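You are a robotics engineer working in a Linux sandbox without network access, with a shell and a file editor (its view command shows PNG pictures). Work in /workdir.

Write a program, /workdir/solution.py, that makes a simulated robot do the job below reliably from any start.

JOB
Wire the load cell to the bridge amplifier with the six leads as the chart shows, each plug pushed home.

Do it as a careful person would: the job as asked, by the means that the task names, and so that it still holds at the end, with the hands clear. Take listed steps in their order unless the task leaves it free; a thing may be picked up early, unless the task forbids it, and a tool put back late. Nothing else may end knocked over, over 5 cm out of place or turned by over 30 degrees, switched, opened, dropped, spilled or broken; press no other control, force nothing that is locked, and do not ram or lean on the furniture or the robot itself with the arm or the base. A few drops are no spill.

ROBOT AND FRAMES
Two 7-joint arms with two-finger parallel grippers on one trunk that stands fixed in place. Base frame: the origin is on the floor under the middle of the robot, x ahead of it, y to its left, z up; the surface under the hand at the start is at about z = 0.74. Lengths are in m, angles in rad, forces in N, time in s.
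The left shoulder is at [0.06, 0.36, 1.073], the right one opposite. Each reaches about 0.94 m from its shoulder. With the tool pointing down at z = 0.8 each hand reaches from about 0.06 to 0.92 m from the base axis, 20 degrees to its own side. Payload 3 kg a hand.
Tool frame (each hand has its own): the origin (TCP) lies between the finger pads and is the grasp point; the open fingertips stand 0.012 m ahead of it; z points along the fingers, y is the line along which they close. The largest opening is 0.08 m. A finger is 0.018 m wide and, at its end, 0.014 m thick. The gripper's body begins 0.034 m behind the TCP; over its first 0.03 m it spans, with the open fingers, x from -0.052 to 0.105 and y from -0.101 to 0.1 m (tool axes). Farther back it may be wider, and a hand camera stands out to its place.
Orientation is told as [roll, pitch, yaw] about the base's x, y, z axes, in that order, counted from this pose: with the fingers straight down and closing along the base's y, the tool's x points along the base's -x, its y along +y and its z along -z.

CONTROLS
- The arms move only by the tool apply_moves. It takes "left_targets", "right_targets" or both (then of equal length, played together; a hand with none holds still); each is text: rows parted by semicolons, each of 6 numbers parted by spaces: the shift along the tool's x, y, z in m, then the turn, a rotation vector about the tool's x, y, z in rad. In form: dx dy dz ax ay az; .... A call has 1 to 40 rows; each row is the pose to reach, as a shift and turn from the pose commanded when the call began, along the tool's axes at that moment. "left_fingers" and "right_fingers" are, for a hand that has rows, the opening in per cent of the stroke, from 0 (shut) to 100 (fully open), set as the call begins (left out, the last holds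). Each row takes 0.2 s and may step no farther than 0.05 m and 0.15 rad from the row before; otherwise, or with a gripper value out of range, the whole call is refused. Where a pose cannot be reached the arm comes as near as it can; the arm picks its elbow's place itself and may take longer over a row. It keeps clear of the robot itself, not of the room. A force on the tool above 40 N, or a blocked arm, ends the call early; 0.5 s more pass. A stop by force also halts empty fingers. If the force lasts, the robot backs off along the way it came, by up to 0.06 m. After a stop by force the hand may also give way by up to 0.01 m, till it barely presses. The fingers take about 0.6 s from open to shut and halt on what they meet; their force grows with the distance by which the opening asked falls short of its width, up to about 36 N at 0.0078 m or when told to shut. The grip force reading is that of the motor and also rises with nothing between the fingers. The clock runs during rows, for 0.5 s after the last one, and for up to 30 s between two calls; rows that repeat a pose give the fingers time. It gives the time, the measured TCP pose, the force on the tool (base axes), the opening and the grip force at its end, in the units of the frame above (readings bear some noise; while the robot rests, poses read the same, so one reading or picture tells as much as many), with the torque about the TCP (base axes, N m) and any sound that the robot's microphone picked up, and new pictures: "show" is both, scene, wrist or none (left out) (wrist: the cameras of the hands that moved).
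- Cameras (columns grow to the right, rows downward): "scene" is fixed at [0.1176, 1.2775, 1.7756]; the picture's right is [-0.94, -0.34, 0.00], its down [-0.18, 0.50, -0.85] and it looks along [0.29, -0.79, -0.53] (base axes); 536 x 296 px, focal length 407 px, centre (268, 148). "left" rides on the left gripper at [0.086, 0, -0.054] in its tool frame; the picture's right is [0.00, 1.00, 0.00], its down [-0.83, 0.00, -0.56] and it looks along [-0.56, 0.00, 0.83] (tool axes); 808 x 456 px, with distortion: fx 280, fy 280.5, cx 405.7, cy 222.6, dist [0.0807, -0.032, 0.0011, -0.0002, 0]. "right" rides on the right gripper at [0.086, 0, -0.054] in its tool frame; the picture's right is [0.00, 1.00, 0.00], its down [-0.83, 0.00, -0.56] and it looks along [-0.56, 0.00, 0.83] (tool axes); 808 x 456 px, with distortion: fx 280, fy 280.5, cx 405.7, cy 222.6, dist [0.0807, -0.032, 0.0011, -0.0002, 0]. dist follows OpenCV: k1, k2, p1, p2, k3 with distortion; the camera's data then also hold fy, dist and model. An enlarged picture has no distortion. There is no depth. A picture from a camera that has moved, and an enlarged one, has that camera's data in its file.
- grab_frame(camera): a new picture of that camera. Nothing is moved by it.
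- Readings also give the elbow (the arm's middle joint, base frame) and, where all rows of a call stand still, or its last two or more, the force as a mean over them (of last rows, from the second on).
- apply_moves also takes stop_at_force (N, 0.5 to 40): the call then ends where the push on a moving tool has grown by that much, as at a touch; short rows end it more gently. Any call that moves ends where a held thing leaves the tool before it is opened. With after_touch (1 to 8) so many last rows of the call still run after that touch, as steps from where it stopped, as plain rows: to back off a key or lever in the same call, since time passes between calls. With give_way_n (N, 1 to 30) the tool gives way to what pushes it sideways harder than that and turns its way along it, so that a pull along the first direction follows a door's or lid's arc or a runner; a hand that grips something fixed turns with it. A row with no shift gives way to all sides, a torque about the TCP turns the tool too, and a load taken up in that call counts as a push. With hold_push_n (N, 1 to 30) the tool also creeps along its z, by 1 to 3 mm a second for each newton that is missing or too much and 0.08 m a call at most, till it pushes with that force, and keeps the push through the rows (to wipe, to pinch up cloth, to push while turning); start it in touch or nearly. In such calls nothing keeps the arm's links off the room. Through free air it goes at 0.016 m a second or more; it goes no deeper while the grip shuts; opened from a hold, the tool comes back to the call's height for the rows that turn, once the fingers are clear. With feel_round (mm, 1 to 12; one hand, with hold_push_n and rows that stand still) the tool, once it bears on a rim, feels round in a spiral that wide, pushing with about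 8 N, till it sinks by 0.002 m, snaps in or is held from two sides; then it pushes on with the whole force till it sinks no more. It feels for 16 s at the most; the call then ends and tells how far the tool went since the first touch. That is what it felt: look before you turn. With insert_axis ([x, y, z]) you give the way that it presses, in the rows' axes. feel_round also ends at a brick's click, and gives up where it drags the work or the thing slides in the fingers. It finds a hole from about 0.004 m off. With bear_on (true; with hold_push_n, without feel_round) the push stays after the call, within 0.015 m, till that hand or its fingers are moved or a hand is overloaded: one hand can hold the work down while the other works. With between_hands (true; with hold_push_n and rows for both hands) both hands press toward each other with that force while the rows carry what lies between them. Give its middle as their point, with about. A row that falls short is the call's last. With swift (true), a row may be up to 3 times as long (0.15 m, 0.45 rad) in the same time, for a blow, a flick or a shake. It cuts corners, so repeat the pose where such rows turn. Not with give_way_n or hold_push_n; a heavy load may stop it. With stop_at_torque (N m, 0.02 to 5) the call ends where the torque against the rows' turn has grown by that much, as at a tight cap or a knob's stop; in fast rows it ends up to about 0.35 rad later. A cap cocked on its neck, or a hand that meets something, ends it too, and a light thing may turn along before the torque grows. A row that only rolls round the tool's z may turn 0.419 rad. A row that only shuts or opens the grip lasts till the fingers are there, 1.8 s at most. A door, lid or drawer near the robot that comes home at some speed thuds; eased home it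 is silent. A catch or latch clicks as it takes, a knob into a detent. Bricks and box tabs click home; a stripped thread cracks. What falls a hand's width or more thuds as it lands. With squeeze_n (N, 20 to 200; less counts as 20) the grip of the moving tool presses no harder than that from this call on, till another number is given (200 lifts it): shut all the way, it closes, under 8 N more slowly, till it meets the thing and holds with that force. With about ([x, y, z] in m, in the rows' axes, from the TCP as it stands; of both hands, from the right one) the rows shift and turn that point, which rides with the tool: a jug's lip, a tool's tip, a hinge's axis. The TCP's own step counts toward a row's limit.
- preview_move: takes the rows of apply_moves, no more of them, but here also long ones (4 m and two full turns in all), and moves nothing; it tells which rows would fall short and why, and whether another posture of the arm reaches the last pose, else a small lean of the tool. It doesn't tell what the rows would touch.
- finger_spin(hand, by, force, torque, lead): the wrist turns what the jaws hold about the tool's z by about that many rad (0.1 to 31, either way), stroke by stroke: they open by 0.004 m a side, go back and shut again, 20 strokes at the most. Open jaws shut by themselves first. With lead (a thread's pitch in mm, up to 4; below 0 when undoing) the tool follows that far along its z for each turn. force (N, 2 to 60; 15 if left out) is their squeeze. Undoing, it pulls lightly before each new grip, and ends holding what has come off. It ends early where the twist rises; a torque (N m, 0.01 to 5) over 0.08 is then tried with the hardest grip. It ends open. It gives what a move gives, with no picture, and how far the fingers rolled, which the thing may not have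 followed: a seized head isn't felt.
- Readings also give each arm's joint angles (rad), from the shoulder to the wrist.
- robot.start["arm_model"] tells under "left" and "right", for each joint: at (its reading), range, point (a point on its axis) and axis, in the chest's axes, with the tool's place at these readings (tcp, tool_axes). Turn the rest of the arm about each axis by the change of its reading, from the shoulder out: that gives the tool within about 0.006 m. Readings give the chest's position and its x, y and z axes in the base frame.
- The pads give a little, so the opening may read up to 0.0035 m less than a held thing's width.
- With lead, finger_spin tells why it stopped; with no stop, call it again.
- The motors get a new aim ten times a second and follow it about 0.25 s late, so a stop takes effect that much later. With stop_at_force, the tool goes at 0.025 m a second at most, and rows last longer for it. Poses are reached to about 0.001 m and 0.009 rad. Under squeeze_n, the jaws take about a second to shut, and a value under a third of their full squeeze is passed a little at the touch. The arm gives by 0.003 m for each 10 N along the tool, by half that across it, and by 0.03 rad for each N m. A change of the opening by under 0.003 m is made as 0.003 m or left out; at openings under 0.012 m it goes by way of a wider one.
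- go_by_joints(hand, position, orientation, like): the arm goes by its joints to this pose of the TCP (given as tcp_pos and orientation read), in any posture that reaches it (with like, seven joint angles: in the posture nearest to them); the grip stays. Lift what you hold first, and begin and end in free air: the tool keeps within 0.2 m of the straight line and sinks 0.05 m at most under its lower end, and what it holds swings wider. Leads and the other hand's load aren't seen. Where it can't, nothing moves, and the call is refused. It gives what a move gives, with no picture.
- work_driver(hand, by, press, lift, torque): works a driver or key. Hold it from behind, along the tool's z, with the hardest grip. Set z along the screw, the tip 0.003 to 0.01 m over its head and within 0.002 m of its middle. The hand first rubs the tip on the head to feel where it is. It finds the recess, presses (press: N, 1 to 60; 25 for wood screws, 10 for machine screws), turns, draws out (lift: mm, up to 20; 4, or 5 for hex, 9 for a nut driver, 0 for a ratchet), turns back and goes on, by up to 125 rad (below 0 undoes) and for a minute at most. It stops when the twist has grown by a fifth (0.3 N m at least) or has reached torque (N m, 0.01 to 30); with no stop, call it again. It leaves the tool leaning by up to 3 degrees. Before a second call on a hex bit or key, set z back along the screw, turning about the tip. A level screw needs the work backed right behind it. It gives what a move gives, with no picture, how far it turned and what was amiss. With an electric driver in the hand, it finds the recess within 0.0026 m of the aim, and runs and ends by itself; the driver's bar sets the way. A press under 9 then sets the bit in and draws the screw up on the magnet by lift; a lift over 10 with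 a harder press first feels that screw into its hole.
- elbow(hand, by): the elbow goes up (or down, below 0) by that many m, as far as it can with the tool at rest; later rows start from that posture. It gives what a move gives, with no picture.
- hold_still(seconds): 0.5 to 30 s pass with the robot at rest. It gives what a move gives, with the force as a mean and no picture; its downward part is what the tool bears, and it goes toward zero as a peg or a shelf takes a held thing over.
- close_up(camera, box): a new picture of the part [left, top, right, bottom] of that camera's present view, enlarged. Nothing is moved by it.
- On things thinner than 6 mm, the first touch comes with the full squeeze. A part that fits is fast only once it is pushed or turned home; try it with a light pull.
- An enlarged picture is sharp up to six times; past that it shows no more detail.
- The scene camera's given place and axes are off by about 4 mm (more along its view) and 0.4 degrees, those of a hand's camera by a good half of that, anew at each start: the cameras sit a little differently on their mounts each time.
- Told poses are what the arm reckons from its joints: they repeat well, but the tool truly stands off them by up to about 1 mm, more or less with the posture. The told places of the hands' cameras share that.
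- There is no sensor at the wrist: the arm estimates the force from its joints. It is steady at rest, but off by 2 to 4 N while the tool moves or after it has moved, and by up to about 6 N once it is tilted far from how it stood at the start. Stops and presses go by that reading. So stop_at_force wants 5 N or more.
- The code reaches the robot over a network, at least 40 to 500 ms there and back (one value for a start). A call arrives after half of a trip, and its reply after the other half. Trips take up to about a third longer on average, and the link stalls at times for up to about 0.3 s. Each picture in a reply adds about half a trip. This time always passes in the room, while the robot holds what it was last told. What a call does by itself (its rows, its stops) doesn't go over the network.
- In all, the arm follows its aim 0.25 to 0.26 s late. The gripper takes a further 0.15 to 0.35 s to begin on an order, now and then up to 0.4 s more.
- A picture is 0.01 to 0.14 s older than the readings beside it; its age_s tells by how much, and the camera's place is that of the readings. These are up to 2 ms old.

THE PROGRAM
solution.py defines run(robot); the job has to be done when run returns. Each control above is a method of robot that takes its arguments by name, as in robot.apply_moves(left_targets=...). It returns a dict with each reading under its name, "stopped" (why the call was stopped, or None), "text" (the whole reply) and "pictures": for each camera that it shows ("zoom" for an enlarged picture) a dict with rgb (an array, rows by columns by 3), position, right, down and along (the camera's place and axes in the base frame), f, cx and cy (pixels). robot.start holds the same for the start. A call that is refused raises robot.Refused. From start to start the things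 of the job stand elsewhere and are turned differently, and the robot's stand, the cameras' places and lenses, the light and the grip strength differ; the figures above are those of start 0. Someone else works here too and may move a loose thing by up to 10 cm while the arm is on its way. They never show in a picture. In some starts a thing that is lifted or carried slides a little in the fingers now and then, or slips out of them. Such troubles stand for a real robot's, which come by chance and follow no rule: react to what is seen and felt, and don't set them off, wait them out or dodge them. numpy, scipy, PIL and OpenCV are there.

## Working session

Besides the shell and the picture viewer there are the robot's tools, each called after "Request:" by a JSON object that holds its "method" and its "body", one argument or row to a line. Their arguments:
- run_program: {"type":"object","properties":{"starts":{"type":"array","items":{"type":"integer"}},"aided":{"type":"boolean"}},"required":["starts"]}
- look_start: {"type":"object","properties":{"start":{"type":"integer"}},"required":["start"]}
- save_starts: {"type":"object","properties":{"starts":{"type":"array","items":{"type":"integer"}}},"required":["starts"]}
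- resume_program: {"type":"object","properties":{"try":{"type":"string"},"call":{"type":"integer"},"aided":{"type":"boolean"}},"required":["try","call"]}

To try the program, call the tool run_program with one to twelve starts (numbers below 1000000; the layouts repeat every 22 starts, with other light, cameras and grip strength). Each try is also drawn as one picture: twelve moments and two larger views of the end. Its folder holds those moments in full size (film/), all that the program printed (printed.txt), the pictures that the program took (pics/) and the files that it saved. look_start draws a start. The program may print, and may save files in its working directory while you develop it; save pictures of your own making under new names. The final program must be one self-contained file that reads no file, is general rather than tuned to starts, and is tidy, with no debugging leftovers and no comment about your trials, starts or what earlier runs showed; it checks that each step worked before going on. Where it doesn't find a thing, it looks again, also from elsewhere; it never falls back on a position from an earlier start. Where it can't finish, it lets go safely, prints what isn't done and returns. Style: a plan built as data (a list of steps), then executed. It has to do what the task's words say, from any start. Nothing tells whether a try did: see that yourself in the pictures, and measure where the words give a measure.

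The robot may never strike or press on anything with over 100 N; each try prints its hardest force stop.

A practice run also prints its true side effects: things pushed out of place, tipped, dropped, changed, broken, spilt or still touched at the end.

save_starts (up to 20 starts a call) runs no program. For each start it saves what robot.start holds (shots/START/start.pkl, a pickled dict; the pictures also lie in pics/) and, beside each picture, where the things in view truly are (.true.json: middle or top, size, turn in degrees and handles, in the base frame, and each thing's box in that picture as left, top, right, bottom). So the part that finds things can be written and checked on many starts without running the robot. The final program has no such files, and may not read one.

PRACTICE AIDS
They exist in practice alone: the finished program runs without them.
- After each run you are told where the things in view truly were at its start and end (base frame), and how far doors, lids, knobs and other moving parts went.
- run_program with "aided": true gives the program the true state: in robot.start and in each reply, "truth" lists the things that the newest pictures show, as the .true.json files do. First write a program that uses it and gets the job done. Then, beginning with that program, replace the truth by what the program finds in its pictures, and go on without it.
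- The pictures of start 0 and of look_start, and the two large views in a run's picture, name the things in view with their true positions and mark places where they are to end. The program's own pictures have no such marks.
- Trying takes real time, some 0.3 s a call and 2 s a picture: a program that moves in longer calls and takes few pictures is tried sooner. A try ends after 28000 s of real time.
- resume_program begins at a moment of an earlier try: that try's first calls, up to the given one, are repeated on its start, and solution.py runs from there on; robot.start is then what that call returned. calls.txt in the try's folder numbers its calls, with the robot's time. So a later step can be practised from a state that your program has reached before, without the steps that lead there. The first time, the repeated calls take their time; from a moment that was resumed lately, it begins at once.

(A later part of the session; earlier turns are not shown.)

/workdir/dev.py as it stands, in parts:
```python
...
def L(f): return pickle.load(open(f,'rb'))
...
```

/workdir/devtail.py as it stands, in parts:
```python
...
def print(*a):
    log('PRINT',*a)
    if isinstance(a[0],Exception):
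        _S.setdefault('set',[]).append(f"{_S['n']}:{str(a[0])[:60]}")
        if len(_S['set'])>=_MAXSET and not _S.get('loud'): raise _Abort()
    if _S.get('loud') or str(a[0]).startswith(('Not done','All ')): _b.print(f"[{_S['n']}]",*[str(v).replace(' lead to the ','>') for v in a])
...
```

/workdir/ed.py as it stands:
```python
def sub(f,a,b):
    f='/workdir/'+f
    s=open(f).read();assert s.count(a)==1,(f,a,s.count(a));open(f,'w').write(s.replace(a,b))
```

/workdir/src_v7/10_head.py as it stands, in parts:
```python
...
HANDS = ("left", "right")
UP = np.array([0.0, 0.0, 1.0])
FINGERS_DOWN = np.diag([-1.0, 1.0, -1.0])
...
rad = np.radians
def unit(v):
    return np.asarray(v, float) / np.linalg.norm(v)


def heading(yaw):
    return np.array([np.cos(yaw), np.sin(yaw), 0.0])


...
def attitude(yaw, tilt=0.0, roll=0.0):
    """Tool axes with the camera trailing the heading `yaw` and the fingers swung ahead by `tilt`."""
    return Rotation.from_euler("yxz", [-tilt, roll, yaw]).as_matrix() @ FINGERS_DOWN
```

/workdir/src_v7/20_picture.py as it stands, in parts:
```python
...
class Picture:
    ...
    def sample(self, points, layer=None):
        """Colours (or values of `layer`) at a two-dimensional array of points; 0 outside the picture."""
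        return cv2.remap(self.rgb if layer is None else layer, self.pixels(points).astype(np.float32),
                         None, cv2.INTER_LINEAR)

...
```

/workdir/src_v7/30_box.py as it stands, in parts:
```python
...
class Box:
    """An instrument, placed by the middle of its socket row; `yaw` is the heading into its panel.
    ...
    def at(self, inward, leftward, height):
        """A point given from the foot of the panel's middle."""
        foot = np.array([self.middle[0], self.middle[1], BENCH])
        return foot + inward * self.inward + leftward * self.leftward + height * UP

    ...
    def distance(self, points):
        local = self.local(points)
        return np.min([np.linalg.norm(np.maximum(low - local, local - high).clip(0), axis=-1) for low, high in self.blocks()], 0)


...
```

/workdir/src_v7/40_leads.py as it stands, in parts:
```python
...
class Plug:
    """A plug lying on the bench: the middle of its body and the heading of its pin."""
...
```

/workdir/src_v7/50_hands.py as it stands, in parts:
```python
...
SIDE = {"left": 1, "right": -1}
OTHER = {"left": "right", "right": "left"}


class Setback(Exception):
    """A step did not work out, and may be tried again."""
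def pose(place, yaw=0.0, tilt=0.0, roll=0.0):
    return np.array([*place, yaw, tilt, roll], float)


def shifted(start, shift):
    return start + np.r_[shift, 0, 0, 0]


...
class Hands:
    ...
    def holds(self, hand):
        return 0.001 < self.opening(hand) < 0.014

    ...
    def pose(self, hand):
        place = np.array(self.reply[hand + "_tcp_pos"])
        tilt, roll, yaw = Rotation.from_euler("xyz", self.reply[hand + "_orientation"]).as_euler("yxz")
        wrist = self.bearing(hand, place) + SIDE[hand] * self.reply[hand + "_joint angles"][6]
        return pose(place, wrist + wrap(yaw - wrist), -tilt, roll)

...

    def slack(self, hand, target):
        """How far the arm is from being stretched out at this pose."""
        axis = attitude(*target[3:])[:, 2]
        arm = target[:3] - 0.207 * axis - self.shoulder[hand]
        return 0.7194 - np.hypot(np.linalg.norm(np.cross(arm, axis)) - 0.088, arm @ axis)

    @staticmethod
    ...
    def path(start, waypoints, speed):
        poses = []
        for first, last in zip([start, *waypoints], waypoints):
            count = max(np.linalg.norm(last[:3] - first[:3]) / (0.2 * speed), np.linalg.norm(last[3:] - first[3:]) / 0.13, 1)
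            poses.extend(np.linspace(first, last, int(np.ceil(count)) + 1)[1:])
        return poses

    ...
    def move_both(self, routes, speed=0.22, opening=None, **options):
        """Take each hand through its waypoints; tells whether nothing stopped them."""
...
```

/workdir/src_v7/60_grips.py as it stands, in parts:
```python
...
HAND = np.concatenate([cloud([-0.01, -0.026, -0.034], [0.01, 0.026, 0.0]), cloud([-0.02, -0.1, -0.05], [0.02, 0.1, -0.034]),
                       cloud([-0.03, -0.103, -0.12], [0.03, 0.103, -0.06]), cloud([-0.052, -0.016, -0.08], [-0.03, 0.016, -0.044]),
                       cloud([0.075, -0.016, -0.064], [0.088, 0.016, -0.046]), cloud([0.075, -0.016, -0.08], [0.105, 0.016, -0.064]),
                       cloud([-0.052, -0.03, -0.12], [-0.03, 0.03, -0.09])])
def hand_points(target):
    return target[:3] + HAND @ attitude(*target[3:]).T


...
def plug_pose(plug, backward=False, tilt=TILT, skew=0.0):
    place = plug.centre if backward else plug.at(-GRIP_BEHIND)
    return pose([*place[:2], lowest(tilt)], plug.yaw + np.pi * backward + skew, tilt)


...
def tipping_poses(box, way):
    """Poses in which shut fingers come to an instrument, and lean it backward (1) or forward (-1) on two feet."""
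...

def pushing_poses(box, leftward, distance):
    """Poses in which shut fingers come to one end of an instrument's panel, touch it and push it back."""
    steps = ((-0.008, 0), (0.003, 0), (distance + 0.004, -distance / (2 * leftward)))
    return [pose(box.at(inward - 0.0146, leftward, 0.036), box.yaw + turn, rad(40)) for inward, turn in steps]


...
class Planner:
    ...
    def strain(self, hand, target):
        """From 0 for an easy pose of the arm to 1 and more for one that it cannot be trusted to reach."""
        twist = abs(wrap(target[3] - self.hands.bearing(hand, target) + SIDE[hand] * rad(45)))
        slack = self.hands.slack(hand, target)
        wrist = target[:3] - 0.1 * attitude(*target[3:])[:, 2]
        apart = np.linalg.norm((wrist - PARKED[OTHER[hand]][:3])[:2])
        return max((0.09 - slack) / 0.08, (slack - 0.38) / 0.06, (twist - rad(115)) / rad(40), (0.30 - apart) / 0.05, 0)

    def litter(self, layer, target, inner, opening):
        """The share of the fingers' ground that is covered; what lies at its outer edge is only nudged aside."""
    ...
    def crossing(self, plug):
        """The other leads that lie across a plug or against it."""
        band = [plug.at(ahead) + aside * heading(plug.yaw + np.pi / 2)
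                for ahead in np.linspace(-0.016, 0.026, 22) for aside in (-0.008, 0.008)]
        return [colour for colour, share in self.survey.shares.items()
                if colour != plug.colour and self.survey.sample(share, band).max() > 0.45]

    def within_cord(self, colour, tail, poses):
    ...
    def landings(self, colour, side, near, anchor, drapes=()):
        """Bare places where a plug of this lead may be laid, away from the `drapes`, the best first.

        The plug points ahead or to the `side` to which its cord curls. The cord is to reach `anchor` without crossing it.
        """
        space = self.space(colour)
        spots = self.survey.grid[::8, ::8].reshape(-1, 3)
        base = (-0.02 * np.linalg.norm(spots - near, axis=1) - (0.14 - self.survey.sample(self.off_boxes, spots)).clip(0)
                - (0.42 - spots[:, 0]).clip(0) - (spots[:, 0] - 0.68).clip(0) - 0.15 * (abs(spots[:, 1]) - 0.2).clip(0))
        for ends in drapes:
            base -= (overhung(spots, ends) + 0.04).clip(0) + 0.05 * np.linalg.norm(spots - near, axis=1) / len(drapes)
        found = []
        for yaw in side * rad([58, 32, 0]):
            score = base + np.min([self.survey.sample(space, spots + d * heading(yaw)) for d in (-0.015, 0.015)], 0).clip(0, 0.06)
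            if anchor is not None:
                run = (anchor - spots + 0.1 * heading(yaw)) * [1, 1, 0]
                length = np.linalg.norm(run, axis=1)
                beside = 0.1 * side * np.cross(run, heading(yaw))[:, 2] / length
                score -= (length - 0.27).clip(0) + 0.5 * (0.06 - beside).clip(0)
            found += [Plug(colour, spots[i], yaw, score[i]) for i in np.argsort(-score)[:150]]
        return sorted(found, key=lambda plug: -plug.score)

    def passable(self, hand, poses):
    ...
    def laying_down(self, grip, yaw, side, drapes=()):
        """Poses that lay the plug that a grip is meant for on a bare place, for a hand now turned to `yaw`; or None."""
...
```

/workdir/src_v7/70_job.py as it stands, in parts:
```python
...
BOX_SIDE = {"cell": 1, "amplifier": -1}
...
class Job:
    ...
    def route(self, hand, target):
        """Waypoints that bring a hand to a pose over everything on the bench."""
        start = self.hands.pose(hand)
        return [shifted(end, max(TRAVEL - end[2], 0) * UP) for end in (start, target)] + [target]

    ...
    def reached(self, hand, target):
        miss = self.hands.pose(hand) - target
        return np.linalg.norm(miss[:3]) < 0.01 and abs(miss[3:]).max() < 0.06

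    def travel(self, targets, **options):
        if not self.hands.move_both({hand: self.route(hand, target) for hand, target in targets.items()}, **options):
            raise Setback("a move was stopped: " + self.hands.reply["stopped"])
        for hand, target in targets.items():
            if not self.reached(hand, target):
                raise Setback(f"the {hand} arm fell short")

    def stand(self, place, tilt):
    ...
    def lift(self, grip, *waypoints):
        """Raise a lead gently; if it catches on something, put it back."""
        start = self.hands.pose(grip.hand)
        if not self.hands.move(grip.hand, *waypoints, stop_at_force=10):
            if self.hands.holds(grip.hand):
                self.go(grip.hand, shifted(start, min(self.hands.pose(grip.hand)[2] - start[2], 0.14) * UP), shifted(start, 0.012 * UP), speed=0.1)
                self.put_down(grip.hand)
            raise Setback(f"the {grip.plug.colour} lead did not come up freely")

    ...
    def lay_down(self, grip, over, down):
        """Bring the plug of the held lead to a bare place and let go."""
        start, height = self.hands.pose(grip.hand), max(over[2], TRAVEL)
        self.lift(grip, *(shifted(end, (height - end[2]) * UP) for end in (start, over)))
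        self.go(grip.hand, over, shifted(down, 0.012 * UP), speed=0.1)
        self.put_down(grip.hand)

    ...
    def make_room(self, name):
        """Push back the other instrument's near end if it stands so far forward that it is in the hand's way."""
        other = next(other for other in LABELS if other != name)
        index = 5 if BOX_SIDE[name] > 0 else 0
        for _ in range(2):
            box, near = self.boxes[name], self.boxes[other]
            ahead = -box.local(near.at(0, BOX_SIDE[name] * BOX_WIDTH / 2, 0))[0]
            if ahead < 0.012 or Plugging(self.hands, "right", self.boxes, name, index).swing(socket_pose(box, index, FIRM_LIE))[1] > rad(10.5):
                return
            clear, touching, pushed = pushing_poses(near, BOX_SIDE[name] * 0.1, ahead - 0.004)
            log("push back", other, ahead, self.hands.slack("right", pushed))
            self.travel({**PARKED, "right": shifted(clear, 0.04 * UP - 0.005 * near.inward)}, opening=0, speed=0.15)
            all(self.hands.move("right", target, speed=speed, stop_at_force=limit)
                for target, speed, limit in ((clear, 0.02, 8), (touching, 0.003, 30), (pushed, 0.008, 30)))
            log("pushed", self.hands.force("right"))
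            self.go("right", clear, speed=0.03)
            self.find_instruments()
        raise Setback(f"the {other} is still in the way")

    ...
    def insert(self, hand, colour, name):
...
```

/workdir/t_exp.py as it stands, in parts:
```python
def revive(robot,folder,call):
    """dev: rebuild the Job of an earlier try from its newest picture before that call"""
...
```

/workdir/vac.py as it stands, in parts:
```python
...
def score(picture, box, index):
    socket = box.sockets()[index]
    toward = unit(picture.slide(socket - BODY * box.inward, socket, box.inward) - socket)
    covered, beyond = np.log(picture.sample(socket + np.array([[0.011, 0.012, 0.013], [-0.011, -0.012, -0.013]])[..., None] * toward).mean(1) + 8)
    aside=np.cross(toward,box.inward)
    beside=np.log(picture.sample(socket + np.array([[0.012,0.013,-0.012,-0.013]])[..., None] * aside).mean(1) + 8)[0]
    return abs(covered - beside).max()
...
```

```bash
cd /workdir && cat jt.py; python jt.py 051_start39 right 18 24; python jt.py 051_start39 right 38 41;  python jt.py 051_start39 right 56 59; python jt.py 051_start39 right 74 81; python jt.py 051_start39 left 20 22;python jt.py 051_start39 left 75 77; sed -n 22p runs/051_start39/calls.txt | cut -c1-600
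```

```text
import sys,re
# usage: jt.py run hand first last
run,hand,a,b=sys.argv[1],sys.argv[2],int(sys.argv[3]),int(sys.argv[4])
for l in open(f'/workdir/runs/{run}/joints.txt'):
    n=int(l.split()[0])
    if a<=n<=b:
        le,ri=l.split(' right ');t=le.split(' left ')[1] if hand[0]=='l' else ri
        if len(hand)==1: t=re.sub(r' e\[.*?\] q\[.*?\]','',t)
        print(n,t.strip().replace(', ',' '))
18 [0.5209 -0.4707 1.1002] [0.002 0.002 0.005] e[0.0649 -0.3608 1.4] q[-0.237 -0.241 0.002 2.26 0.002 1.124 -0.243] f[-1.1 -1.3 0.2] w0.0181
19 [0.521 -0.4707 1.1001] [0.002 0.002 0.005] e[0.0649 -0.3608 1.4] q[-0.237 -0.241 0.002 2.26 0.002 1.124 -0.243] f[-1.1 -1.1 0.4] w0.0181
20 [0.521 -0.4707 1.1001] [0.002 0.002 0.005] e[0.0649 -0.3608 1.4] q[-0.237 -0.241 0.002 2.26 0.002 1.124 -0.243] f[-1.2 -1.1 0.4] w0.0181
21 [0.5211 -0.4707 1.1001] [0.002 0.002 0.005] e[0.0649 -0.3608 1.4] q[-0.237 -0.241 0.002 2.26 0.002 1.124 -0.243] f[-1.2 -0.8 0.3] w0.0181
22 [0.7126 -0.1874 0.911] [-0.002 -0.694 -0.044] e[0.2641 -0.27 1.3108] q[0.578 0.515 -0.45 2.005 -1.183 -0.026 1.491] f[0.5 -1.1 0.3] w0.0
23 [0.5193 -0.4707 1.099] [0.002 -0.005 0.002] e[0.0631 -0.355 1.3999] q[-0.309 -0.25 0.066 2.272 0.021 1.114 -0.255] f[-0.1 2.1 1.5] w0.0
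24 [0.5196 -0.471 1.0989] [-0.002 -0.004 0.002] e[0.0641 -0.3562 1.4001] q[-0.307 -0.248 0.066 2.271 0.017 1.114 -0.253] f[-0.1 2.3 1.7] w0.0
38 [0.5192 -0.4702 1.1005] [-0.005 -0.007 -0.002] e[0.0631 -0.3489 1.3992] q[-0.382 -0.257 0.138 2.274 0.035 1.114 -0.264] f[-0.3 0.2 0.6] w0.0158
39 [0.5192 -0.4702 1.1005] [-0.005 -0.007 -0.002] e[0.0631 -0.3489 1.3992] q[-0.382 -0.257 0.138 2.274 0.035 1.114 -0.264] f[-0.2 0.3 0.8] w0.0158
40 [0.6902 -0.2172 0.9306] [0.002 -0.621 -0.042] e[0.2489 -0.3341 1.3381] q[0.147 0.368 -0.017 2.117 -1.141 0.101 1.283] f[-0.8 0.8 1.3] w0.0
41 [0.5204 -0.4702 1.1006] [0.002 0.0 0.003] e[0.0678 -0.344 1.3989] q[-0.468 -0.25 0.216 2.262 0.061 1.124 -0.286] f[-0.9 2.0 1.9] w0.0
56 [0.5187 -0.47 1.0996] [0.003 0.0 -0.005] e[0.0689 -0.3328 1.398] q[-0.6 -0.264 0.339 2.269 0.099 1.126 -0.309] f[-0.4 -0.7 0.4] w0.0165
57 [0.5188 -0.4699 1.0995] [0.003 0.0 -0.005] e[0.0699 -0.333 1.3981] q[-0.6 -0.264 0.339 2.269 0.099 1.126 -0.309] f[-0.3 -0.4 0.2] w0.0165
58 [0.6931 -0.2158 0.9291] [-0.004 -0.628 -0.04] e[0.2542 -0.348 1.3349] q[0.009 0.384 0.133 2.089 -1.262 0.152 1.368] f[-2.6 0.2 0.8] w0.0
59 [0.5201 -0.4702 1.0987] [0.003 -0.003 0.0] e[0.0701 -0.3332 1.398] q[-0.606 -0.262 0.344 2.269 0.101 1.119 -0.316] f[0.0 2.9 2.6] w0.0
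74 [0.5208 -0.4705 1.0995] [-0.002 -0.002 0.005] e[0.0749 -0.318 1.3971] q[-0.784 -0.281 0.511 2.264 0.148 1.127 -0.36] f[-0.8 1.0 -0.5] w0.0178
75 [0.5208 -0.4704 1.0996] [-0.002 -0.002 0.005] e[0.0749 -0.318 1.3971] q[-0.784 -0.281 0.511 2.264 0.148 1.127 -0.36] f[-0.5 1.1 0.1] w0.0178
76 [0.7366 -0.1518 0.8878] [0.002 -0.785 -0.056] e[0.307 -0.3331 1.2859] q[0.024 0.613 0.251 1.822 -1.789 0.311 1.902] f[-1.4 -1.8 1.3] w0.0
77 [0.7374 -0.1518 0.8369] [0.003 -0.785 -0.049] e[0.3278 -0.3311 1.257] q[0.033 0.723 0.248 1.761 -1.95 0.326 2.044] f[0.3 1.1 0.7] w0.0
78 [0.7439 -0.1512 0.8362] [0.003 -0.784 -0.047] e[0.3308 -0.331 1.2528] q[0.033 0.74 0.246 1.737 -1.927 0.319 2.014] f[-6.6 -1.4 -0.6] w0.0
79 [0.7691 -0.1531 0.8576] [-0.005 -0.782 -0.044] e[0.334 -0.3329 1.2491] q[0.024 0.75 0.246 1.676 -1.775 0.305 1.845] f[-10.7 0.2 2.2] w0.0
80 [0.7691 -0.153 0.8576] [-0.005 -0.782 -0.044] e[0.334 -0.3329 1.2491] q[0.024 0.75 0.244 1.676 -1.777 0.305 1.845] f[-9.0 0.3 2.5] w0.0
81 [0.74 -0.1532 0.8364] [0.0 -0.789 -0.056] e[0.3291 -0.3302 1.2562] q[0.037 0.728 0.244 1.756 -1.944 0.332 2.042] f[0.4 2.6 2.4] w0.0
20 [0.6365 -0.03 0.7529] [0.0 -0.007 -1.112] e[0.3422 0.2481 1.1929] q[0.279 0.955 0.37 1.534 -0.45 0.733 -0.267] f[-2.4 -0.7 1.4] w0.0108
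21 [0.6388 -0.0341 0.7728] [0.002 0.0 -1.075] e[0.338 0.247 1.202] q[0.288 0.923 0.374 1.525 -0.433 0.773 -0.239] f[-0.7 -0.6 -1.0] w0.0108
22 [0.639 -0.0336 0.7723] [0.002 0.0 -1.075] e[0.338 0.247 1.202] q[0.288 0.925 0.372 1.525 -0.433 0.771 -0.239] f[-1.4 -0.6 0.8] w0.0108
75 [0.6417 -0.0345 0.7764] [-0.005 -0.44 -1.073] e[0.362 0.325 1.191] q[-0.04 0.984 0.604 1.763 -0.791 0.239 -0.08] f[-1.7 0.4 0.0] w0.0108
76 [0.6412 -0.0352 0.776] [-0.006 -0.44 -1.075] e[0.362 0.325 1.191] q[-0.038 0.984 0.602 1.763 -0.791 0.237 -0.079] f[-2.4 -0.5 0.0] w0.0106
77 [0.6412 -0.0351 0.776] [-0.006 -0.44 -1.075] e[0.362 0.325 1.191] q[-0.038 0.984 0.602 1.763 -0.791 0.237 -0.08] f[-2.4 -0.7 0.0] w0.0106
22 34.0 s apply_moves
```

```bash
cd /workdir && python jt.py 051_start25 right 80 86; sed -n 48,75p runs/051_start26/log.txt | cut -c1-220; python jt.py 051_start26 right 346 354; sed -n 62,82p runs/051_start38/log.txt | cut -c1-220; python jt.py 051_start38 right 412 420
```

```text
81 [0.7036 -0.1308 0.8157] [0.003 -0.696 0.054] e[0.3249 -0.31 1.258] q[0.145 0.716 0.134 1.799 -1.906 0.197 2.004] f[-0.2 3.1 0.9] w0.0
82 [0.7095 -0.1308 0.7762] [0.004 -0.695 0.054] e[0.349 -0.3409 1.2251] q[-0.028 0.845 0.339 1.745 -2.019 0.314 1.988] f[-1.8 3.0 0.1] w0.0
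83 [0.7169 -0.13 0.775] [-0.002 -0.696 0.059] e[0.3511 -0.339 1.2189] q[-0.023 0.862 0.333 1.717 -1.993 0.312 1.955] f[-8.6 2.5 1.0] w0.0
84 [0.756 -0.1232 0.7769] [0.012 -0.695 -0.131] e[0.359 -0.3281 1.199] q[0.014 0.93 0.344 1.597 -1.751 0.429 1.861] f[-3.1 1.6 1.7] w0.0095
85 [0.7101 -0.1314 0.776] [-0.002 -0.699 0.054] e[0.3481 -0.339 1.2251] q[-0.021 0.843 0.332 1.744 -2.018 0.316 1.991] f[0.9 4.4 0.1] w0.0
86 [0.6203 -0.1702 0.9171] [0.0 -0.434 0.0] e[0.2299 -0.363 1.3521] q[-0.276 0.314 0.552 2.26 -0.974 0.309 1.114] f[-0.6 2.6 -0.1] w0.08
[317 688s] landing <red 0.584,0.168 -58d s0.06>
[325 724s] lie [0.3 0.  0.6 0.2] 0.7809
[339 752s]   push 10.5:2 8.7:3 7.1:3 4.8:1 3.5:4 2.6:9 2.0:6 1.3:7 -0.3:7 -1.7:8 SNAP [7.8 1.3 1. ] -0.0005
[344 759s] red [<red 0.616,0.184 73d s0.58>]
[344 759s] direct amplifier <right 0.614,0.176 53d/30 cost 2.87 tail 0.00 > 
[350 774s]    ! stopped in row 2 (right hand): the force on the tool changed by as much as was asked; the commanded pose now lies on the row's line, as far along as the tool got []
[354 782s] trouble the red lead did not come up freely
[354 782s] PRINT the red lead did not come up freely
[358 791s] inspect 9 9 9 0
[361 794s] red [<red 0.620,0.184 71d s0.63>]
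[361 794s] direct amplifier <right 0.617,0.176 51d/30 cost 2.97 tail 0.00 > 
[367 809s]    ! stopped in row 3 (right hand): the force on the tool changed by as much as was asked; the commanded pose now lies on the row's line, as far along as the tool got []
[371 816s] trouble the red lead did not come up freely
[371 816s] PRINT the red lead did not come up freely
[375 824s] inspect 9 9 9 0
[378 828s] red [<red 0.619,0.187 71d s0.63>]
[378 828s] direct amplifier <right 0.616,0.179 51d/30 cost 3.85 tail 0.00 > 
[384 843s]    ! stopped in row 3 (right hand): the force on the tool changed by as much as was asked; the commanded pose now lies on the row's line, as far along as the tool got []
[388 850s] trouble the red lead did not come up freely
[388 850s] PRINT the red lead did not come up freely
[392 860s] inspect 9 9 9 0
[395 864s] red [<red 0.624,0.190 74d s0.62>]
[395 864s] landing <red 0.572,0.108 -32d s0.06>
[395 864s] relocate <left 0.613,0.150 -112d/10 cost 4.21 tail 0.04 back>
[408 897s] red [<red 0.586,0.100 -90d s0.71>]
[408 897s] direct amplifier <left 0.586,0.109 -90d/30 cost 0.00 tail 0.00 > 
[419 924s] lie [ 0.6 -0.   0.4 -0. ] 0.7866
[431 946s]   push 10.8:0 9.8:3 7.1:2 5.3:3 4.3:5 3.0:9 1.9:6 0.4:5 SNAP [4.7 0.4 2.2] -0.0001
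347 [0.6144 0.1769 0.7682] [0.002 -0.532 0.982] e[0.2921 -0.1542 1.176] q[0.695 0.997 0.115 1.541 0.319 0.094 -0.56] f[0.9 -1.3 -1.3] w0.025
348 [0.6147 0.1764 0.7565] [-0.005 -0.525 0.993] e[0.294 -0.152 1.168] q[0.696 1.023 0.115 1.522 0.312 0.093 -0.565] f[1.6 -0.7 1.8] w0.0253
349 [0.6168 0.1758 0.7588] [-0.007 -0.525 0.993] e[0.293 -0.1531 1.1692] q[0.698 1.019 0.11 1.52 0.311 0.098 -0.562] f[3.9 -0.7 4.3] w0.0109
350 [0.6176 0.1752 0.8233] [-0.007 -0.522 0.992] e[0.2759 -0.1601 1.214] q[0.73 0.869 0.065 1.599 0.344 0.173 -0.555] f[5.1 -1.1 -3.3] w0.0109
351 [0.6144 0.1767 0.7719] [-0.007 -0.524 0.991] e[0.2881 -0.152 1.179] q[0.714 0.984 0.094 1.545 0.337 0.11 -0.571] f[3.3 -2.5 -0.2] w0.0109
352 [0.6161 0.1767 0.7592] [-0.009 -0.525 0.992] e[0.291 -0.1499 1.169] q[0.71 1.018 0.098 1.52 0.333 0.098 -0.572] f[6.8 0.2 1.2] w0.0109
353 [0.6172 0.1766 0.7598] [-0.011 -0.527 0.992] e[0.291 -0.1499 1.169] q[0.71 1.019 0.098 1.517 0.333 0.098 -0.571] f[2.2 0.0 0.2] w0.0199
354 [0.614 0.1764 0.7967] [0.0 -0.524 0.995] e[0.2838 -0.158 1.197] q[0.707 0.925 0.099 1.58 0.33 0.136 -0.564] f[2.5 -0.7 0.2] w0.0199
[395 837s] relocate <right 0.493,-0.105 89d/10 cost 1.73 tail 0.05 >
[405 861s] untwist left [ 0.5207  0.4705  1.1001 -0.002   0.002   0.005 ]
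[407 867s] untwist right [ 0.5211 -0.4701  1.0996  0.004   0.002   0.003 ]
[411 874s] yellow [<yellow 0.486,-0.143 28d s0.66>]
[411 874s] direct cell <right 0.478,-0.147 28d/30 cost 0.00 tail 0.00 > 
[417 884s] PRINT the fingers did not close on the yellow lead alone
[418 886s] untwist right [ 0.4841 -0.1813  0.9043  0.4539  0.459  -0.0063]
[422 892s] inspect 9 9 9 0
[425 895s] yellow [<yellow 0.486,-0.143 28d s0.66>]
[425 895s] direct cell <right 0.478,-0.147 28d/30 cost 1.50 tail 0.00 > 
[431 906s] PRINT the fingers did not close on the yellow lead alone
[432 908s] untwist right [ 0.4849 -0.1826  0.9065  0.407   0.459   0.    ]
[436 914s] inspect 9 9 9 0
[439 916s] yellow [<yellow 0.486,-0.143 29d s0.66>]
[439 916s] landing <yellow 0.488,-0.144 58d s0.06>
[439 916s] relocate <right 0.451,-0.165 58d/10 cost 1.71 tail 0.04 >
[452 941s] yellow [<yellow 0.492,-0.145 39d s0.65>]
[452 941s] landing <yellow 0.488,-0.144 58d s0.06>
[452 941s] relocate <left 0.492,-0.145 -141d/0 cost 1.00 tail 0.00 back>
[465 970s] yellow [<yellow 0.487,-0.144 57d s0.67>]
[465 970s] landing <yellow 0.488,-0.144 58d s0.06>
412 [0.4922 -0.139 0.8816] [0.004 -0.523 0.492] e[0.181 -0.3 1.3699] q[0.506 0.173 -0.077 2.73 -0.161 -0.286 0.108] f[-3.7 -3.7 0.1] w0.0183
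414 [0.4792 -0.1448 0.7825] [0.003 -0.523 0.501] e[0.2691 -0.2651 1.3049] q[0.408 0.524 0.056 2.672 -0.003 -0.576 -0.051] f[-1.3 -2.6 0.7] w0.0183
415 [0.4798 -0.1451 0.7791] [-0.003 -0.516 0.513] e[0.275 -0.2719 1.303] q[0.339 0.536 0.136 2.663 0.068 -0.572 -0.141] f[-1.8 -2.1 -0.2] w0.0183
416 [0.4798 -0.1451 0.7791] [-0.003 -0.516 0.513] e[0.275 -0.2719 1.303] q[0.339 0.536 0.136 2.663 0.066 -0.572 -0.14] f[-1.8 -2.2 -0.1] w0.0
417 [0.4798 -0.1451 0.7791] [-0.003 -0.516 0.513] e[0.275 -0.2719 1.303] q[0.339 0.536 0.136 2.663 0.066 -0.572 -0.14] f[-1.8 -2.1 -0.2] w0.018
418 [0.4841 -0.1813 0.9043] [-0.007 -0.459 0.457] e[0.15 -0.3418 1.386] q[-0.239 0.033 0.496 2.761 -0.595 -0.122 0.403] f[-2.3 -3.2 1.0] w0.018
419 [0.52 -0.4696 1.1003] [-0.003 -0.002 0.0] e[0.0579 -0.3809 1.3989] q[0.042 -0.257 -0.257 2.267 -0.075 1.122 -0.175] f[0.4 -1.0 0.1] w0.018
420 [0.6205 -0.1697 0.9169] [0.0 -0.433 0.0] e[0.211 -0.307 1.358] q[0.386 0.258 -0.098 2.311 -0.56 0.183 0.827] f[-1.6 -3.6 -1.1] w0.08
```

```bash
cd /workdir && python jt.py 051_start26 r 364 368;python jt.py 051_start26 r 381 385; ls runs/051_start26 | grep p03[4-9]; cat sheet.py | head -40; python sheet.py 051_start26 343 362
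```

```text
364 [0.6186 0.1781 0.7682] [0.0 -0.529 0.944] f[0.9 0.5 1.2] w0.0244
365 [0.6182 0.1783 0.7551] [0.0 -0.527 0.944] f[0.7 0.2 0.8] w0.0246
366 [0.6194 0.1786 0.7572] [0.002 -0.525 0.943] f[3.3 0.4 3.8] w0.0114
367 [0.6238 0.1763 0.8352] [0.0 -0.52 0.937] f[5.7 -0.9 -1.3] w0.0106
368 [0.6172 0.1798 0.7696] [0.004 -0.53 0.944] f[2.7 -0.9 0.5] w0.0105
381 [0.6168 0.1804 0.768] [0.0 -0.524 0.913] f[1.1 -2.1 -0.7] w0.025
382 [0.6173 0.1802 0.7553] [0.0 -0.524 0.921] f[1.0 -1.3 0.0] w0.0252
383 [0.6187 0.18 0.7574] [-0.002 -0.529 0.92] f[3.2 -1.7 1.5] w0.0106
384 [0.622 0.1773 0.8327] [-0.004 -0.52 0.915] f[5.2 -0.5 -1.3] w0.0106
385 [0.6172 0.1815 0.7706] [0.0 -0.529 0.921] f[0.6 -1.3 0.4] w0.0106
p0343_plans_l.pk
p0344_plans_r.pk
p0346_aim_rz.pk
p0357_find_instruments_l.pk
p0358_find_instruments_r.pk
p0360_plans_l.pk
p0361_plans_r.pk
p0363_aim_rz.pk
p0374_find_instruments_l.pk
p0375_find_instruments_r.pk
p0377_plans_l.pk
p0378_plans_r.pk
p0380_aim_rz.pk
p0391_find_instruments_l.pk
p0392_find_instruments_r.pk
p0394_plans_l.pk
p0395_plans_r.pk
p0397_aim_lz.pk
from dev import *
# usage: sheet.py run [first last] : plan views of the surveys of a try
run=sys.argv[1];lo,hi=(int(sys.argv[2]),int(sys.argv[3])) if len(sys.argv)>2 else (0,9999)
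res=float(sys.argv[4]) if len(sys.argv)>4 else 0.0024
fs=[f for f in sorted(glob.glob(f'runs/{run}/p*plans_*.pk')) if lo<=int(f.split('/')[-1][1:5])<=hi]
X,Y=np.meshgrid(np.arange(0.90,0.32,-res),np.arange(0.52,-0.52,-res),indexing='ij');G=np.stack([X,Y,X*0+0.745],-1)
ims=[]
for a,b in zip(fs,fs[1:]):
    if not (a.endswith('l.pk') and b.endswith('r.pk')): continue
    m=np.where((Y>0)[...,None],Q(a).sample(G),Q(b).sample(G)).astype('u1').copy()
    cv2.putText(m,b.split('/')[-1][1:5],(5,20),0,0.6,(255,0,255),2);ims.append(m)
show(ims[:20],min(len(ims),int(1750/ims[0].shape[1])))
```

```bash
cd /workdir && cat dev.py devres.py; cat > q6fit.py <<'E'
from dev import *
import re
R=[]
for f in glob.glob('runs/051_start*/joints.txt'):
    for l in open(f):
        le,ri=l.split(' right ')
        for hand,t in (('left',le.split(' left ')[1]),('right',ri)):
            g=[np.array(eval(x)) for x in re.findall(r'\[.*?\]',t)]
            p,o,e,q=g[:4]
            ax=Rotation.from_euler('xyz',o).as_matrix()@FINGERS_DOWN
            sh=np.array([0.06,0.36*SIDE[hand],1.073])
            arm=p-0.207*ax[:,2]-sh
            slack=0.7194-np.hypot(np.linalg.norm(np.cross(arm,ax[:,2]))-0.088,arm@ax[:,2])
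            R.append([q[5],q[4],slack,arm@ax[:,2],np.linalg.norm(np.cross(arm,ax[:,2])),*p,q[3],np.linalg.norm((p-sh)[:2]),unit((p-sh)*[1,1,0])@ax[:,2]])
R=np.array(R);print(len(R))
m=R[:,0]<-0.3
print(np.unique(R[m].round(2),axis=0)[::4])
E
python q6fit.py
```

```text
import glob,pickle,json,time,sys
exec(compile(''.join(open(f).read() for f in sorted(glob.glob('/workdir/src/*.py'))),'/workdir/build.py','exec'))
open('/workdir/build.py','w').write(''.join(open(f).read() for f in sorted(glob.glob('/workdir/src/*.py'))))
np.set_printoptions(precision=4,suppress=True,linewidth=200)
def L(f): return pickle.load(open(f,'rb'))
def P(f,cal=False):
    d=L(f)
    if 'error' in d: return Picture(d,d['error'],d['tool'])
    return Picture(d,mount_error(d,0.08),tool_pose(d)[1]) if cal else Picture(d)
def show(ims,cols,name='a'):
    ims=[np.clip(i,0,255).astype('u1') for i in ims]
    while len(ims)%cols: ims.append(ims[0]*0)
    cv2.imwrite(f'/workdir/view/{name}.png',np.vstack([np.hstack(ims[i:i+cols]) for i in range(0,len(ims),cols)])[:,:,::-1])
def Q(f):
    d=L(f);p=Picture.__new__(Picture);p.__dict__.update(d);p.rgb=cv2.imdecode(d['rgb'],1).astype('f4');p.hidden=cv2.imdecode(d['hidden'],0)
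    p.boxes={k:Box(**v) for k,v in d['boxes'].items()};p.file=f;return p
def log(*a): print(*a)
Plug.__repr__=lambda p:f"<{p.colour} {p.centre[0]:.3f},{p.centre[1]:.3f} {np.degrees(p.yaw):.0f}d s{p.score:.2f}>"
class FakeRobot:
    def __init__(s,i): s.start=L(f'/workdir/shots/{i}/start.pkl')
def planner_of(run,lo=0,hi=12,start=None):
    fs=[f for f in sorted(glob.glob(f'/workdir/runs/{run}/p*plans_*.pk')) if lo<=int(f.split('/')[-1][1:5])<=hi]
    ps=[Q(f) for f in fs]
    for p in ps:
        for box in p.boxes.values():
            for low, high in box.blocks(): p.hide(box.world(corners(low - 0.001, high + 0.001)))
    sv=Survey([Plan(p,(0.62,0.0),(0.36,0.72),0.0015) for p in ps])
    i=int(run.split('start')[1].split('_')[0]) if start is None else start
    return Planner(Hands(FakeRobot(i if i<40 else i%22)),ps[-1].boxes,sv,sv.seen,{},[]),ps
def revive(robot,folder,call):
    """dev: rebuild the Job of an earlier try from its newest picture before that call"""
    import glob,pickle,json,re
    f=[g for g in sorted(glob.glob(f'/workdir/runs/{folder}/p0*.pk')+glob.glob(f'/workdir/runs/{folder}/p1*.pk')) if int(g.split('/')[-1][1:5])<=call+1][-1]
    d=pickle.load(open(f,'rb'))
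    s0=pickle.load(open('/workdir/shots/0/start.pkl','rb'))
    pics={}
    folder=sorted(glob.glob(f"/workdir/runs/*_{folder.split('_')[1]}/pics/000_left.json"))[-1].split('/')[-3]
    for h in HANDS:
        pics[h]=json.load(open(f'/workdir/runs/{folder}/pics/000_{h}.json'));pics[h]['rgb']=cv2.imread(f'/workdir/runs/{folder}/pics/000_{h}.png')[:,:,::-1]
    now=robot.start if 'left_tcp_pos' in robot.start else robot.hold_still(seconds=0.5)
    robot.start={**s0,'pictures':pics}
    _S['n']=call;_S['loud']=1
    job=Job(robot);job.hands.reply=now
    job.boxes={k:Box(**v) for k,v in d['boxes'].items()};job.seated=set(d['seated'])
    return job
9244
[[-0.58 -0.    0.39  0.28  0.26  0.48 -0.14  0.78  2.67  0.47  0.5 ]
 [-0.51 -0.5   0.24  0.43  0.31  0.72 -0.25  0.84  2.1   0.67  0.7 ]
 [-0.48 -0.7   0.29  0.35  0.34  0.61  0.21  0.76  2.26  0.57  0.5 ]
 [-0.46 -0.72  0.29  0.34  0.34  0.61  0.22  0.77  2.28  0.57  0.5 ]
 [-0.41 -0.58  0.21  0.44  0.35  0.75 -0.24  0.86  2.    0.7   0.7 ]
 [-0.4   1.14  0.29  0.31  0.38  0.53  0.04  0.77  2.17  0.57  0.45]
 [-0.35 -0.97  0.2   0.43  0.38  0.7  -0.13  0.79  1.87  0.68  0.6 ]
 [-0.35 -0.11  0.28  0.35  0.36  0.65 -0.36  0.77  2.3   0.59  0.5 ]
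 [-0.34  0.24  0.22  0.41  0.37  0.7   0.2   0.79  2.08  0.66  0.6 ]]
```

View /workdir/view/a.png

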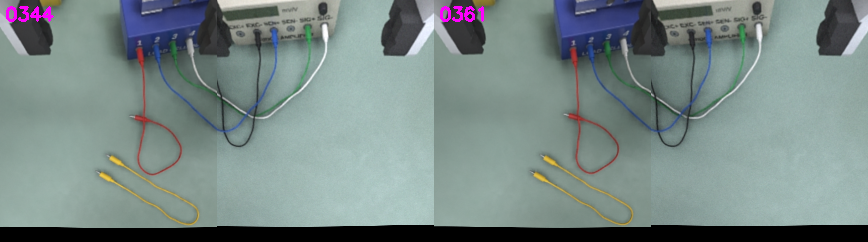

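```bash
cd /workdir && sed -n 82,92p runs/051_start38/log.txt | cut -c1-200; grep -c relocate runs/051_start*/log.txt; cat ed.py; diff -rq src src_v7; grep -n "push back" runs/04[8-9]_start*/log.txt runs/05*_start*/log.txt | cut -c1-160; grep -n -A3 "push back" runs/048_start*/log.txt | cut -c1-200 | head -30
```

```text
[465 970s] landing <yellow 0.488,-0.144 58d s0.06>
[465 970s] relocate <right 0.469,-0.180 80d/10 cost 1.70 tail 0.04 >
[478 996s] yellow [<yellow 0.491,-0.147 43d s0.66>]
[478 996s] landing <yellow 0.500,-0.204 58d s0.05>
[478 996s] relocate <right 0.458,-0.188 77d/10 cost 1.77 tail 0.05 >
[491 1023s] yellow [<yellow 0.508,-0.209 33d s0.62>]
[491 1023s] direct cell <right 0.500,-0.214 33d/30 cost 0.03 tail 0.00 > 
[502 1048s] lie [-0.9  0.   1.   0.5] 0.7397
[513 1068s]   push 10.4:2 9.4:3 6.6:1 4.9:3 3.5:5 1.8:7 0.2:5 SNAP [ 5.1 -2.1  0.6] -0.0005
[517 1078s] untwist right [ 0.5184 -0.4699  1.0988  0.      0.005   0.    ]
[524 1088s] red [<red 0.555,0.502 125d s0.63>, <red 0.791,0.407 10d s0.63>]
runs/051_start23/log.txt:2
runs/051_start25/log.txt:1
runs/051_start26/log.txt:2
runs/051_start27/log.txt:2
runs/051_start29/log.txt:0
runs/051_start30/log.txt:1
runs/051_start33/log.txt:1
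runs/051_start36/log.txt:1
runs/051_start38/log.txt:7
runs/051_start39/log.txt:1
runs/051_start40/log.txt:0
runs/051_start41/log.txt:4
def sub(f,a,b):
    f='/workdir/'+f
    s=open(f).read();assert s.count(a)==1,(f,a,s.count(a));open(f,'w').write(s.replace(a,b))
runs/048_start12/log.txt:2:[12 10s] push back amplifier 0.0313 0.1068
runs/048_start15/log.txt:10:[77 167s] push back cell 0.0396 0.1194
runs/048_start21/log.txt:5:[43 79s] push back amplifier 0.0249 0.1719
runs/048_start9/log.txt:5:[43 77s] push back amplifier 0.044 0.1448
runs/051_start25/log.txt:9:[80 193s] push back amplifier 0.0418 0.1436
runs/048_start12/log.txt:2:[12 10s] push back amplifier 0.0313 0.1068
runs/048_start12/log.txt-3-[16 27s] pushed [-15.3   3.4  -2.2]
runs/048_start12/log.txt-4-[20 32s] box amplifier [ 0.0145  0.0057 -0.    ] -7.4995
runs/048_start12/log.txt-5-[26 37s] green [<green 0.619,0.097 69d s0.70>, <green 0.662,0.080 69d s0.70>]
--
runs/048_start15/log.txt:10:[77 167s] push back cell 0.0396 0.1194
runs/048_start15/log.txt-11-[81 187s] pushed [-13.6  -1.6   0.2]
runs/048_start15/log.txt-12-[85 192s] box cell [ 0.0194 -0.0069  0.0002] 10.3674
runs/048_start15/log.txt-13-[91 198s] black [<black 0.480,0.040 123d s0.74>, <black 0.519,0.062 119d s0.70>]
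--
runs/048_start21/log.txt:5:[43 79s] push back amplifier 0.0249 0.1719
runs/048_start21/log.txt-6-[47 95s] pushed [-16.1   0.7  -0.4]
runs/048_start21/log.txt-7-[51 100s] box amplifier [0.012  0.0034 0.0001] -6.1442
runs/048_start21/log.txt-8-[54 103s] clear [<green 0.627,-0.031 94d s0.71>, <green 0.672,-0.029 93d s0.69>]
--
runs/048_start9/log.txt:5:[43 77s] push back amplifier 0.044 0.1448
runs/048_start9/log.txt-6-[47 96s] pushed [-9.9  2.5  0.2]
runs/048_start9/log.txt-7-[51 101s] box amplifier [0.0226 0.0053 0.0002] -11.6488
runs/048_start9/log.txt-8-[59 112s] white [<white 0.621,-0.267 86d s0.85>, <white 0.667,-0.267 84d s0.79>]
```

```bash
cd /workdir && cat > /tmp/pp.py <<'E'
import sys;sys.path.insert(0,'/workdir')
from dev import *
d=L(sorted(glob.glob('runs/051_start25/p0080*.pk'))[0]);B={k:Box(**v) for k,v in d['boxes'].items()}
print(B)
d2=L(sorted(glob.glob('runs/051_start25/p009[0-9]*.pk'))[0]);B2={k:Box(**v) for k,v in d2['boxes'].items()}
print(B2)
for yaw in (-0.131,-0.06,0,0.05):
  for tilt in (40,45):
    p=pose([0.756,-0.1232,0.7769],yaw,rad(tilt));pts=hand_points(p)
    print(yaw,tilt,[(k,round(b.distance(pts).min(),4),HAND[b.distance(pts).argmin()]) for k,b in B2.items()])
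E
python /tmp/pp.py
```

```text
{'cell': Box(name='cell', middle=array([0.7394, 0.0424, 0.7793]), yaw=np.float64(0.22099901045736298), slope=np.float64(0.0014321392954424438), rings=6, filled=frozenset()), 'amplifier': Box(name='amplifier', middle=array([ 0.7376, -0.2297,  0.7812]), yaw=np.float64(0.05487321379463348), slope=np.float64(0.0005111859603091467), rings=6, filled=frozenset())}
{'cell': Box(name='cell', middle=array([0.7396, 0.0422, 0.7795]), yaw=np.float64(0.22055786063076468), slope=np.float64(0.0005777358931344559), rings=6, filled=frozenset()), 'amplifier': Box(name='amplifier', middle=array([ 0.7579, -0.224 ,  0.7813]), yaw=np.float64(-0.1326881082104954), slope=np.float64(0.0009392945220428917), rings=6, filled=frozenset())}
-0.131 40 [('cell', np.float64(0.0), array([-0.02  ,  0.0882, -0.034 ])), ('amplifier', np.float64(0.0037), array([-0.052, -0.016, -0.044]))]
-0.131 45 [('cell', np.float64(0.0), array([-0.02  ,  0.0882, -0.034 ])), ('amplifier', np.float64(0.0081), array([-0.01 , -0.026,  0.   ]))]
-0.06 40 [('cell', np.float64(0.0), array([-0.02 ,  0.1  , -0.034])), ('amplifier', np.float64(0.0025), array([-0.052, -0.016, -0.044]))]
-0.06 45 [('cell', np.float64(0.002), array([-0.02 ,  0.1  , -0.034])), ('amplifier', np.float64(0.0063), array([-0.01 , -0.026,  0.   ]))]
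0 40 [('cell', np.float64(0.0047), array([-0.02 ,  0.1  , -0.034])), ('amplifier', np.float64(0.0017), array([-0.052, -0.016, -0.044]))]
0 45 [('cell', np.float64(0.008), array([-0.02 ,  0.1  , -0.034])), ('amplifier', np.float64(0.0048), array([-0.01 , -0.026,  0.   ]))]
0.05 40 [('cell', np.float64(0.0097), array([-0.02 ,  0.1  , -0.034])), ('amplifier', np.float64(0.001), array([-0.052, -0.016, -0.044]))]
0.05 45 [('cell', np.float64(0.013), array([-0.02 ,  0.1  , -0.034])), ('amplifier', np.float64(0.0036), array([-0.01 , -0.026,  0.   ]))]
```

```bash
cd /workdir && cat > /tmp/e8.py <<'E'
import sys;sys.path.insert(0,'/workdir')
from ed import sub
sub('src/50_hands.py','''    def slack(self, hand, target):
        """How far the arm is from being stretched out at this pose."""
        axis = attitude(*target[3:])[:, 2]
        arm = target[:3] - 0.207 * axis - self.shoulder[hand]
        return 0.7194 - np.hypot(np.linalg.norm(np.cross(arm, axis)) - 0.088, arm @ axis)
''','''    def span(self, hand, target):
        """The line from shoulder to wrist at this pose: its length, and its angle to the fingers."""
        axis = attitude(*target[3:])[:, 2]
        arm = target[:3] - 0.207 * axis - self.shoulder[hand]
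        across = np.linalg.norm(np.cross(arm, axis)) - 0.088
        return np.hypot(across, arm @ axis), np.arctan2(across, arm @ axis)

    def slack(self, hand, target):
        """How far the arm is from being stretched out at this pose."""
        return UPPER_ARM + FOREARM - self.span(hand, target)[0]

    def wrist_play(self, hand, target):
        """How much farther the wrist could bend back at this pose."""
        length, angle = self.span(hand, target)
        cosine = (length ** 2 + FOREARM ** 2 - UPPER_ARM ** 2) / (2 * length * FOREARM)
        return angle - np.arccos(min(cosine, 1)) + 0.365
''')
sub('src/50_hands.py','''OTHER = {"left": "right", "right": "left"}
''','''OTHER = {"left": "right", "right": "left"}
UPPER_ARM, FOREARM = 0.3266, 0.3928
''')
sub('src/60_grips.py','''        return max((0.09 - slack) / 0.08, (slack - 0.38) / 0.06, (twist - rad(115)) / rad(40), (0.30 - apart) / 0.05, 0)
''','''        return max((0.09 - slack) / 0.08, (slack - 0.38) / 0.06, (twist - rad(115)) / rad(40),
                   (0.16 - self.hands.wrist_play(hand, target)) / 0.12, (0.30 - apart) / 0.05, 0)
''')
sub('src/60_grips.py','''def pushing_poses(box, leftward, distance):
    """Poses in which shut fingers come to one end of an instrument's panel, touch it and push it back."""
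    steps = ((-0.008, 0), (0.003, 0), (distance + 0.004, -distance / (2 * leftward)))
    return [pose(box.at(inward - 0.0146, leftward, 0.036), box.yaw + turn, rad(40)) for inward, turn in steps]
''','''def pushing_poses(box, leftward, distance, neighbour):
    """Poses in which shut fingers come to one end of an instrument's panel, touch it and push it back."""
    between = (box.yaw - distance / (2 * leftward) + neighbour.yaw) / 2
    steps = ((-0.008, box.yaw), (0.003, box.yaw), (distance + 0.004, between))
    return [pose(box.at(inward - 0.0146, leftward, 0.036), yaw, rad(43)) for inward, yaw in steps]
''')
sub('src/70_job.py','pushing_poses(near, BOX_SIDE[name] * 0.1, ahead - 0.004)','pushing_poses(near, BOX_SIDE[name] * 0.1, ahead - 0.004, box)')
sub('src/60_grips.py','''        """The other leads that lie across a plug or against it."""
        band = [plug.at(ahead) + aside * heading(plug.yaw + np.pi / 2)
                for ahead in np.linspace(-0.016, 0.026, 22) for aside in (-0.008, 0.008)]
        return [colour for colour, share in self.survey.shares.items()
                if colour != plug.colour and self.survey.sample(share, band).max() > 0.45]
''','''        """The leads that lie across a plug or against it."""
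        axis = np.linspace(plug.at(-0.016), plug.at(0.026), 22)[:, None]
        aside = np.array([[1], [-1]]) * heading(plug.yaw + np.pi / 2)
        return [colour for colour, share in self.survey.shares.items()
                if self.survey.sample(share, axis + (0.014 if colour == plug.colour else 0.008) * aside).max() > 0.45]
''')
sub('src/60_grips.py','''        base = (-0.02 * np.linalg.norm(spots - near, axis=1) - (0.14''','''        away = np.linalg.norm(spots - near, axis=1)
        base = (-0.02 * away - 0.01 * (away < 0.03) - (0.14''')
sub('src/60_grips.py','''0.05 * np.linalg.norm(spots - near, axis=1) / len(drapes)''','''0.05 * away / len(drapes)''')
sub('src/60_grips.py','''            found += [Plug(colour, spots[i], yaw, score[i]) for i in np.argsort(-score)[:150]]
        return sorted(found, key=lambda plug: -plug.score)
''','''            found += [Plug(colour, spots[i], yaw, score[i]) for i in np.argsort(-score)[:150]]
        return sorted(found, key=lambda plug: 0.02 * min(self.strain(hand, plug_pose(plug)) for hand in HANDS) - plug.score)
''')
sub('src/70_job.py','''                if self.hands.holds(grip.hand):
                    self.lay_down(planner, grip)
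''','''                if self.hands.holds(grip.hand) and (poses := self.laying_down(planner, grip, self.hands.pose(grip.hand)[3])):
                    self.lay_down(grip, *poses)
''')
sub('src/70_job.py','''        if not self.hands.move_both({hand: self.route(hand, target) for hand, target in targets.items()}, **options):
            raise Setback("a move was stopped: " + self.hands.reply["stopped"])
        for hand, target in targets.items():
            if not self.reached(hand, target):
                raise Setback(f"the {hand} arm fell short")
''','''        """Bring the hands to their poses; an arm that lags behind while its wrist swings over is sent on."""
        for _ in range(3):
            if not self.hands.move_both({hand: self.route(hand, target) for hand, target in targets.items()}, **options):
                raise Setback("a move was stopped: " + self.hands.reply["stopped"])
            targets = {hand: target for hand, target in targets.items() if not self.reached(hand, target)}
            if not targets:
                return
            options["speed"] = 0.04
        raise Setback(f"the {' and '.join(targets)} arm fell short")
''')
E
python /tmp/e8.py && cat devres.py > t_exp.py && cat >> t_exp.py <<'E'
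def run(robot):
    job=revive(robot,'051_start39',21)
    clear=tipping_poses(job.boxes['amplifier'],1)[0]
    mb=job.hands.move_both
    def m(*a,**k):
        r=mb(*a,**k);print(job.hands.reply['text'][:260],job.hands.reply['right_joint angles'],job.hands.pose('right'));return r
    job.hands.move_both=m
    job.travel({"right": shifted(clear, 0.05 * UP)}, opening=0)
E
./mk.sh t_exp.py
```

```text
(no output)
```

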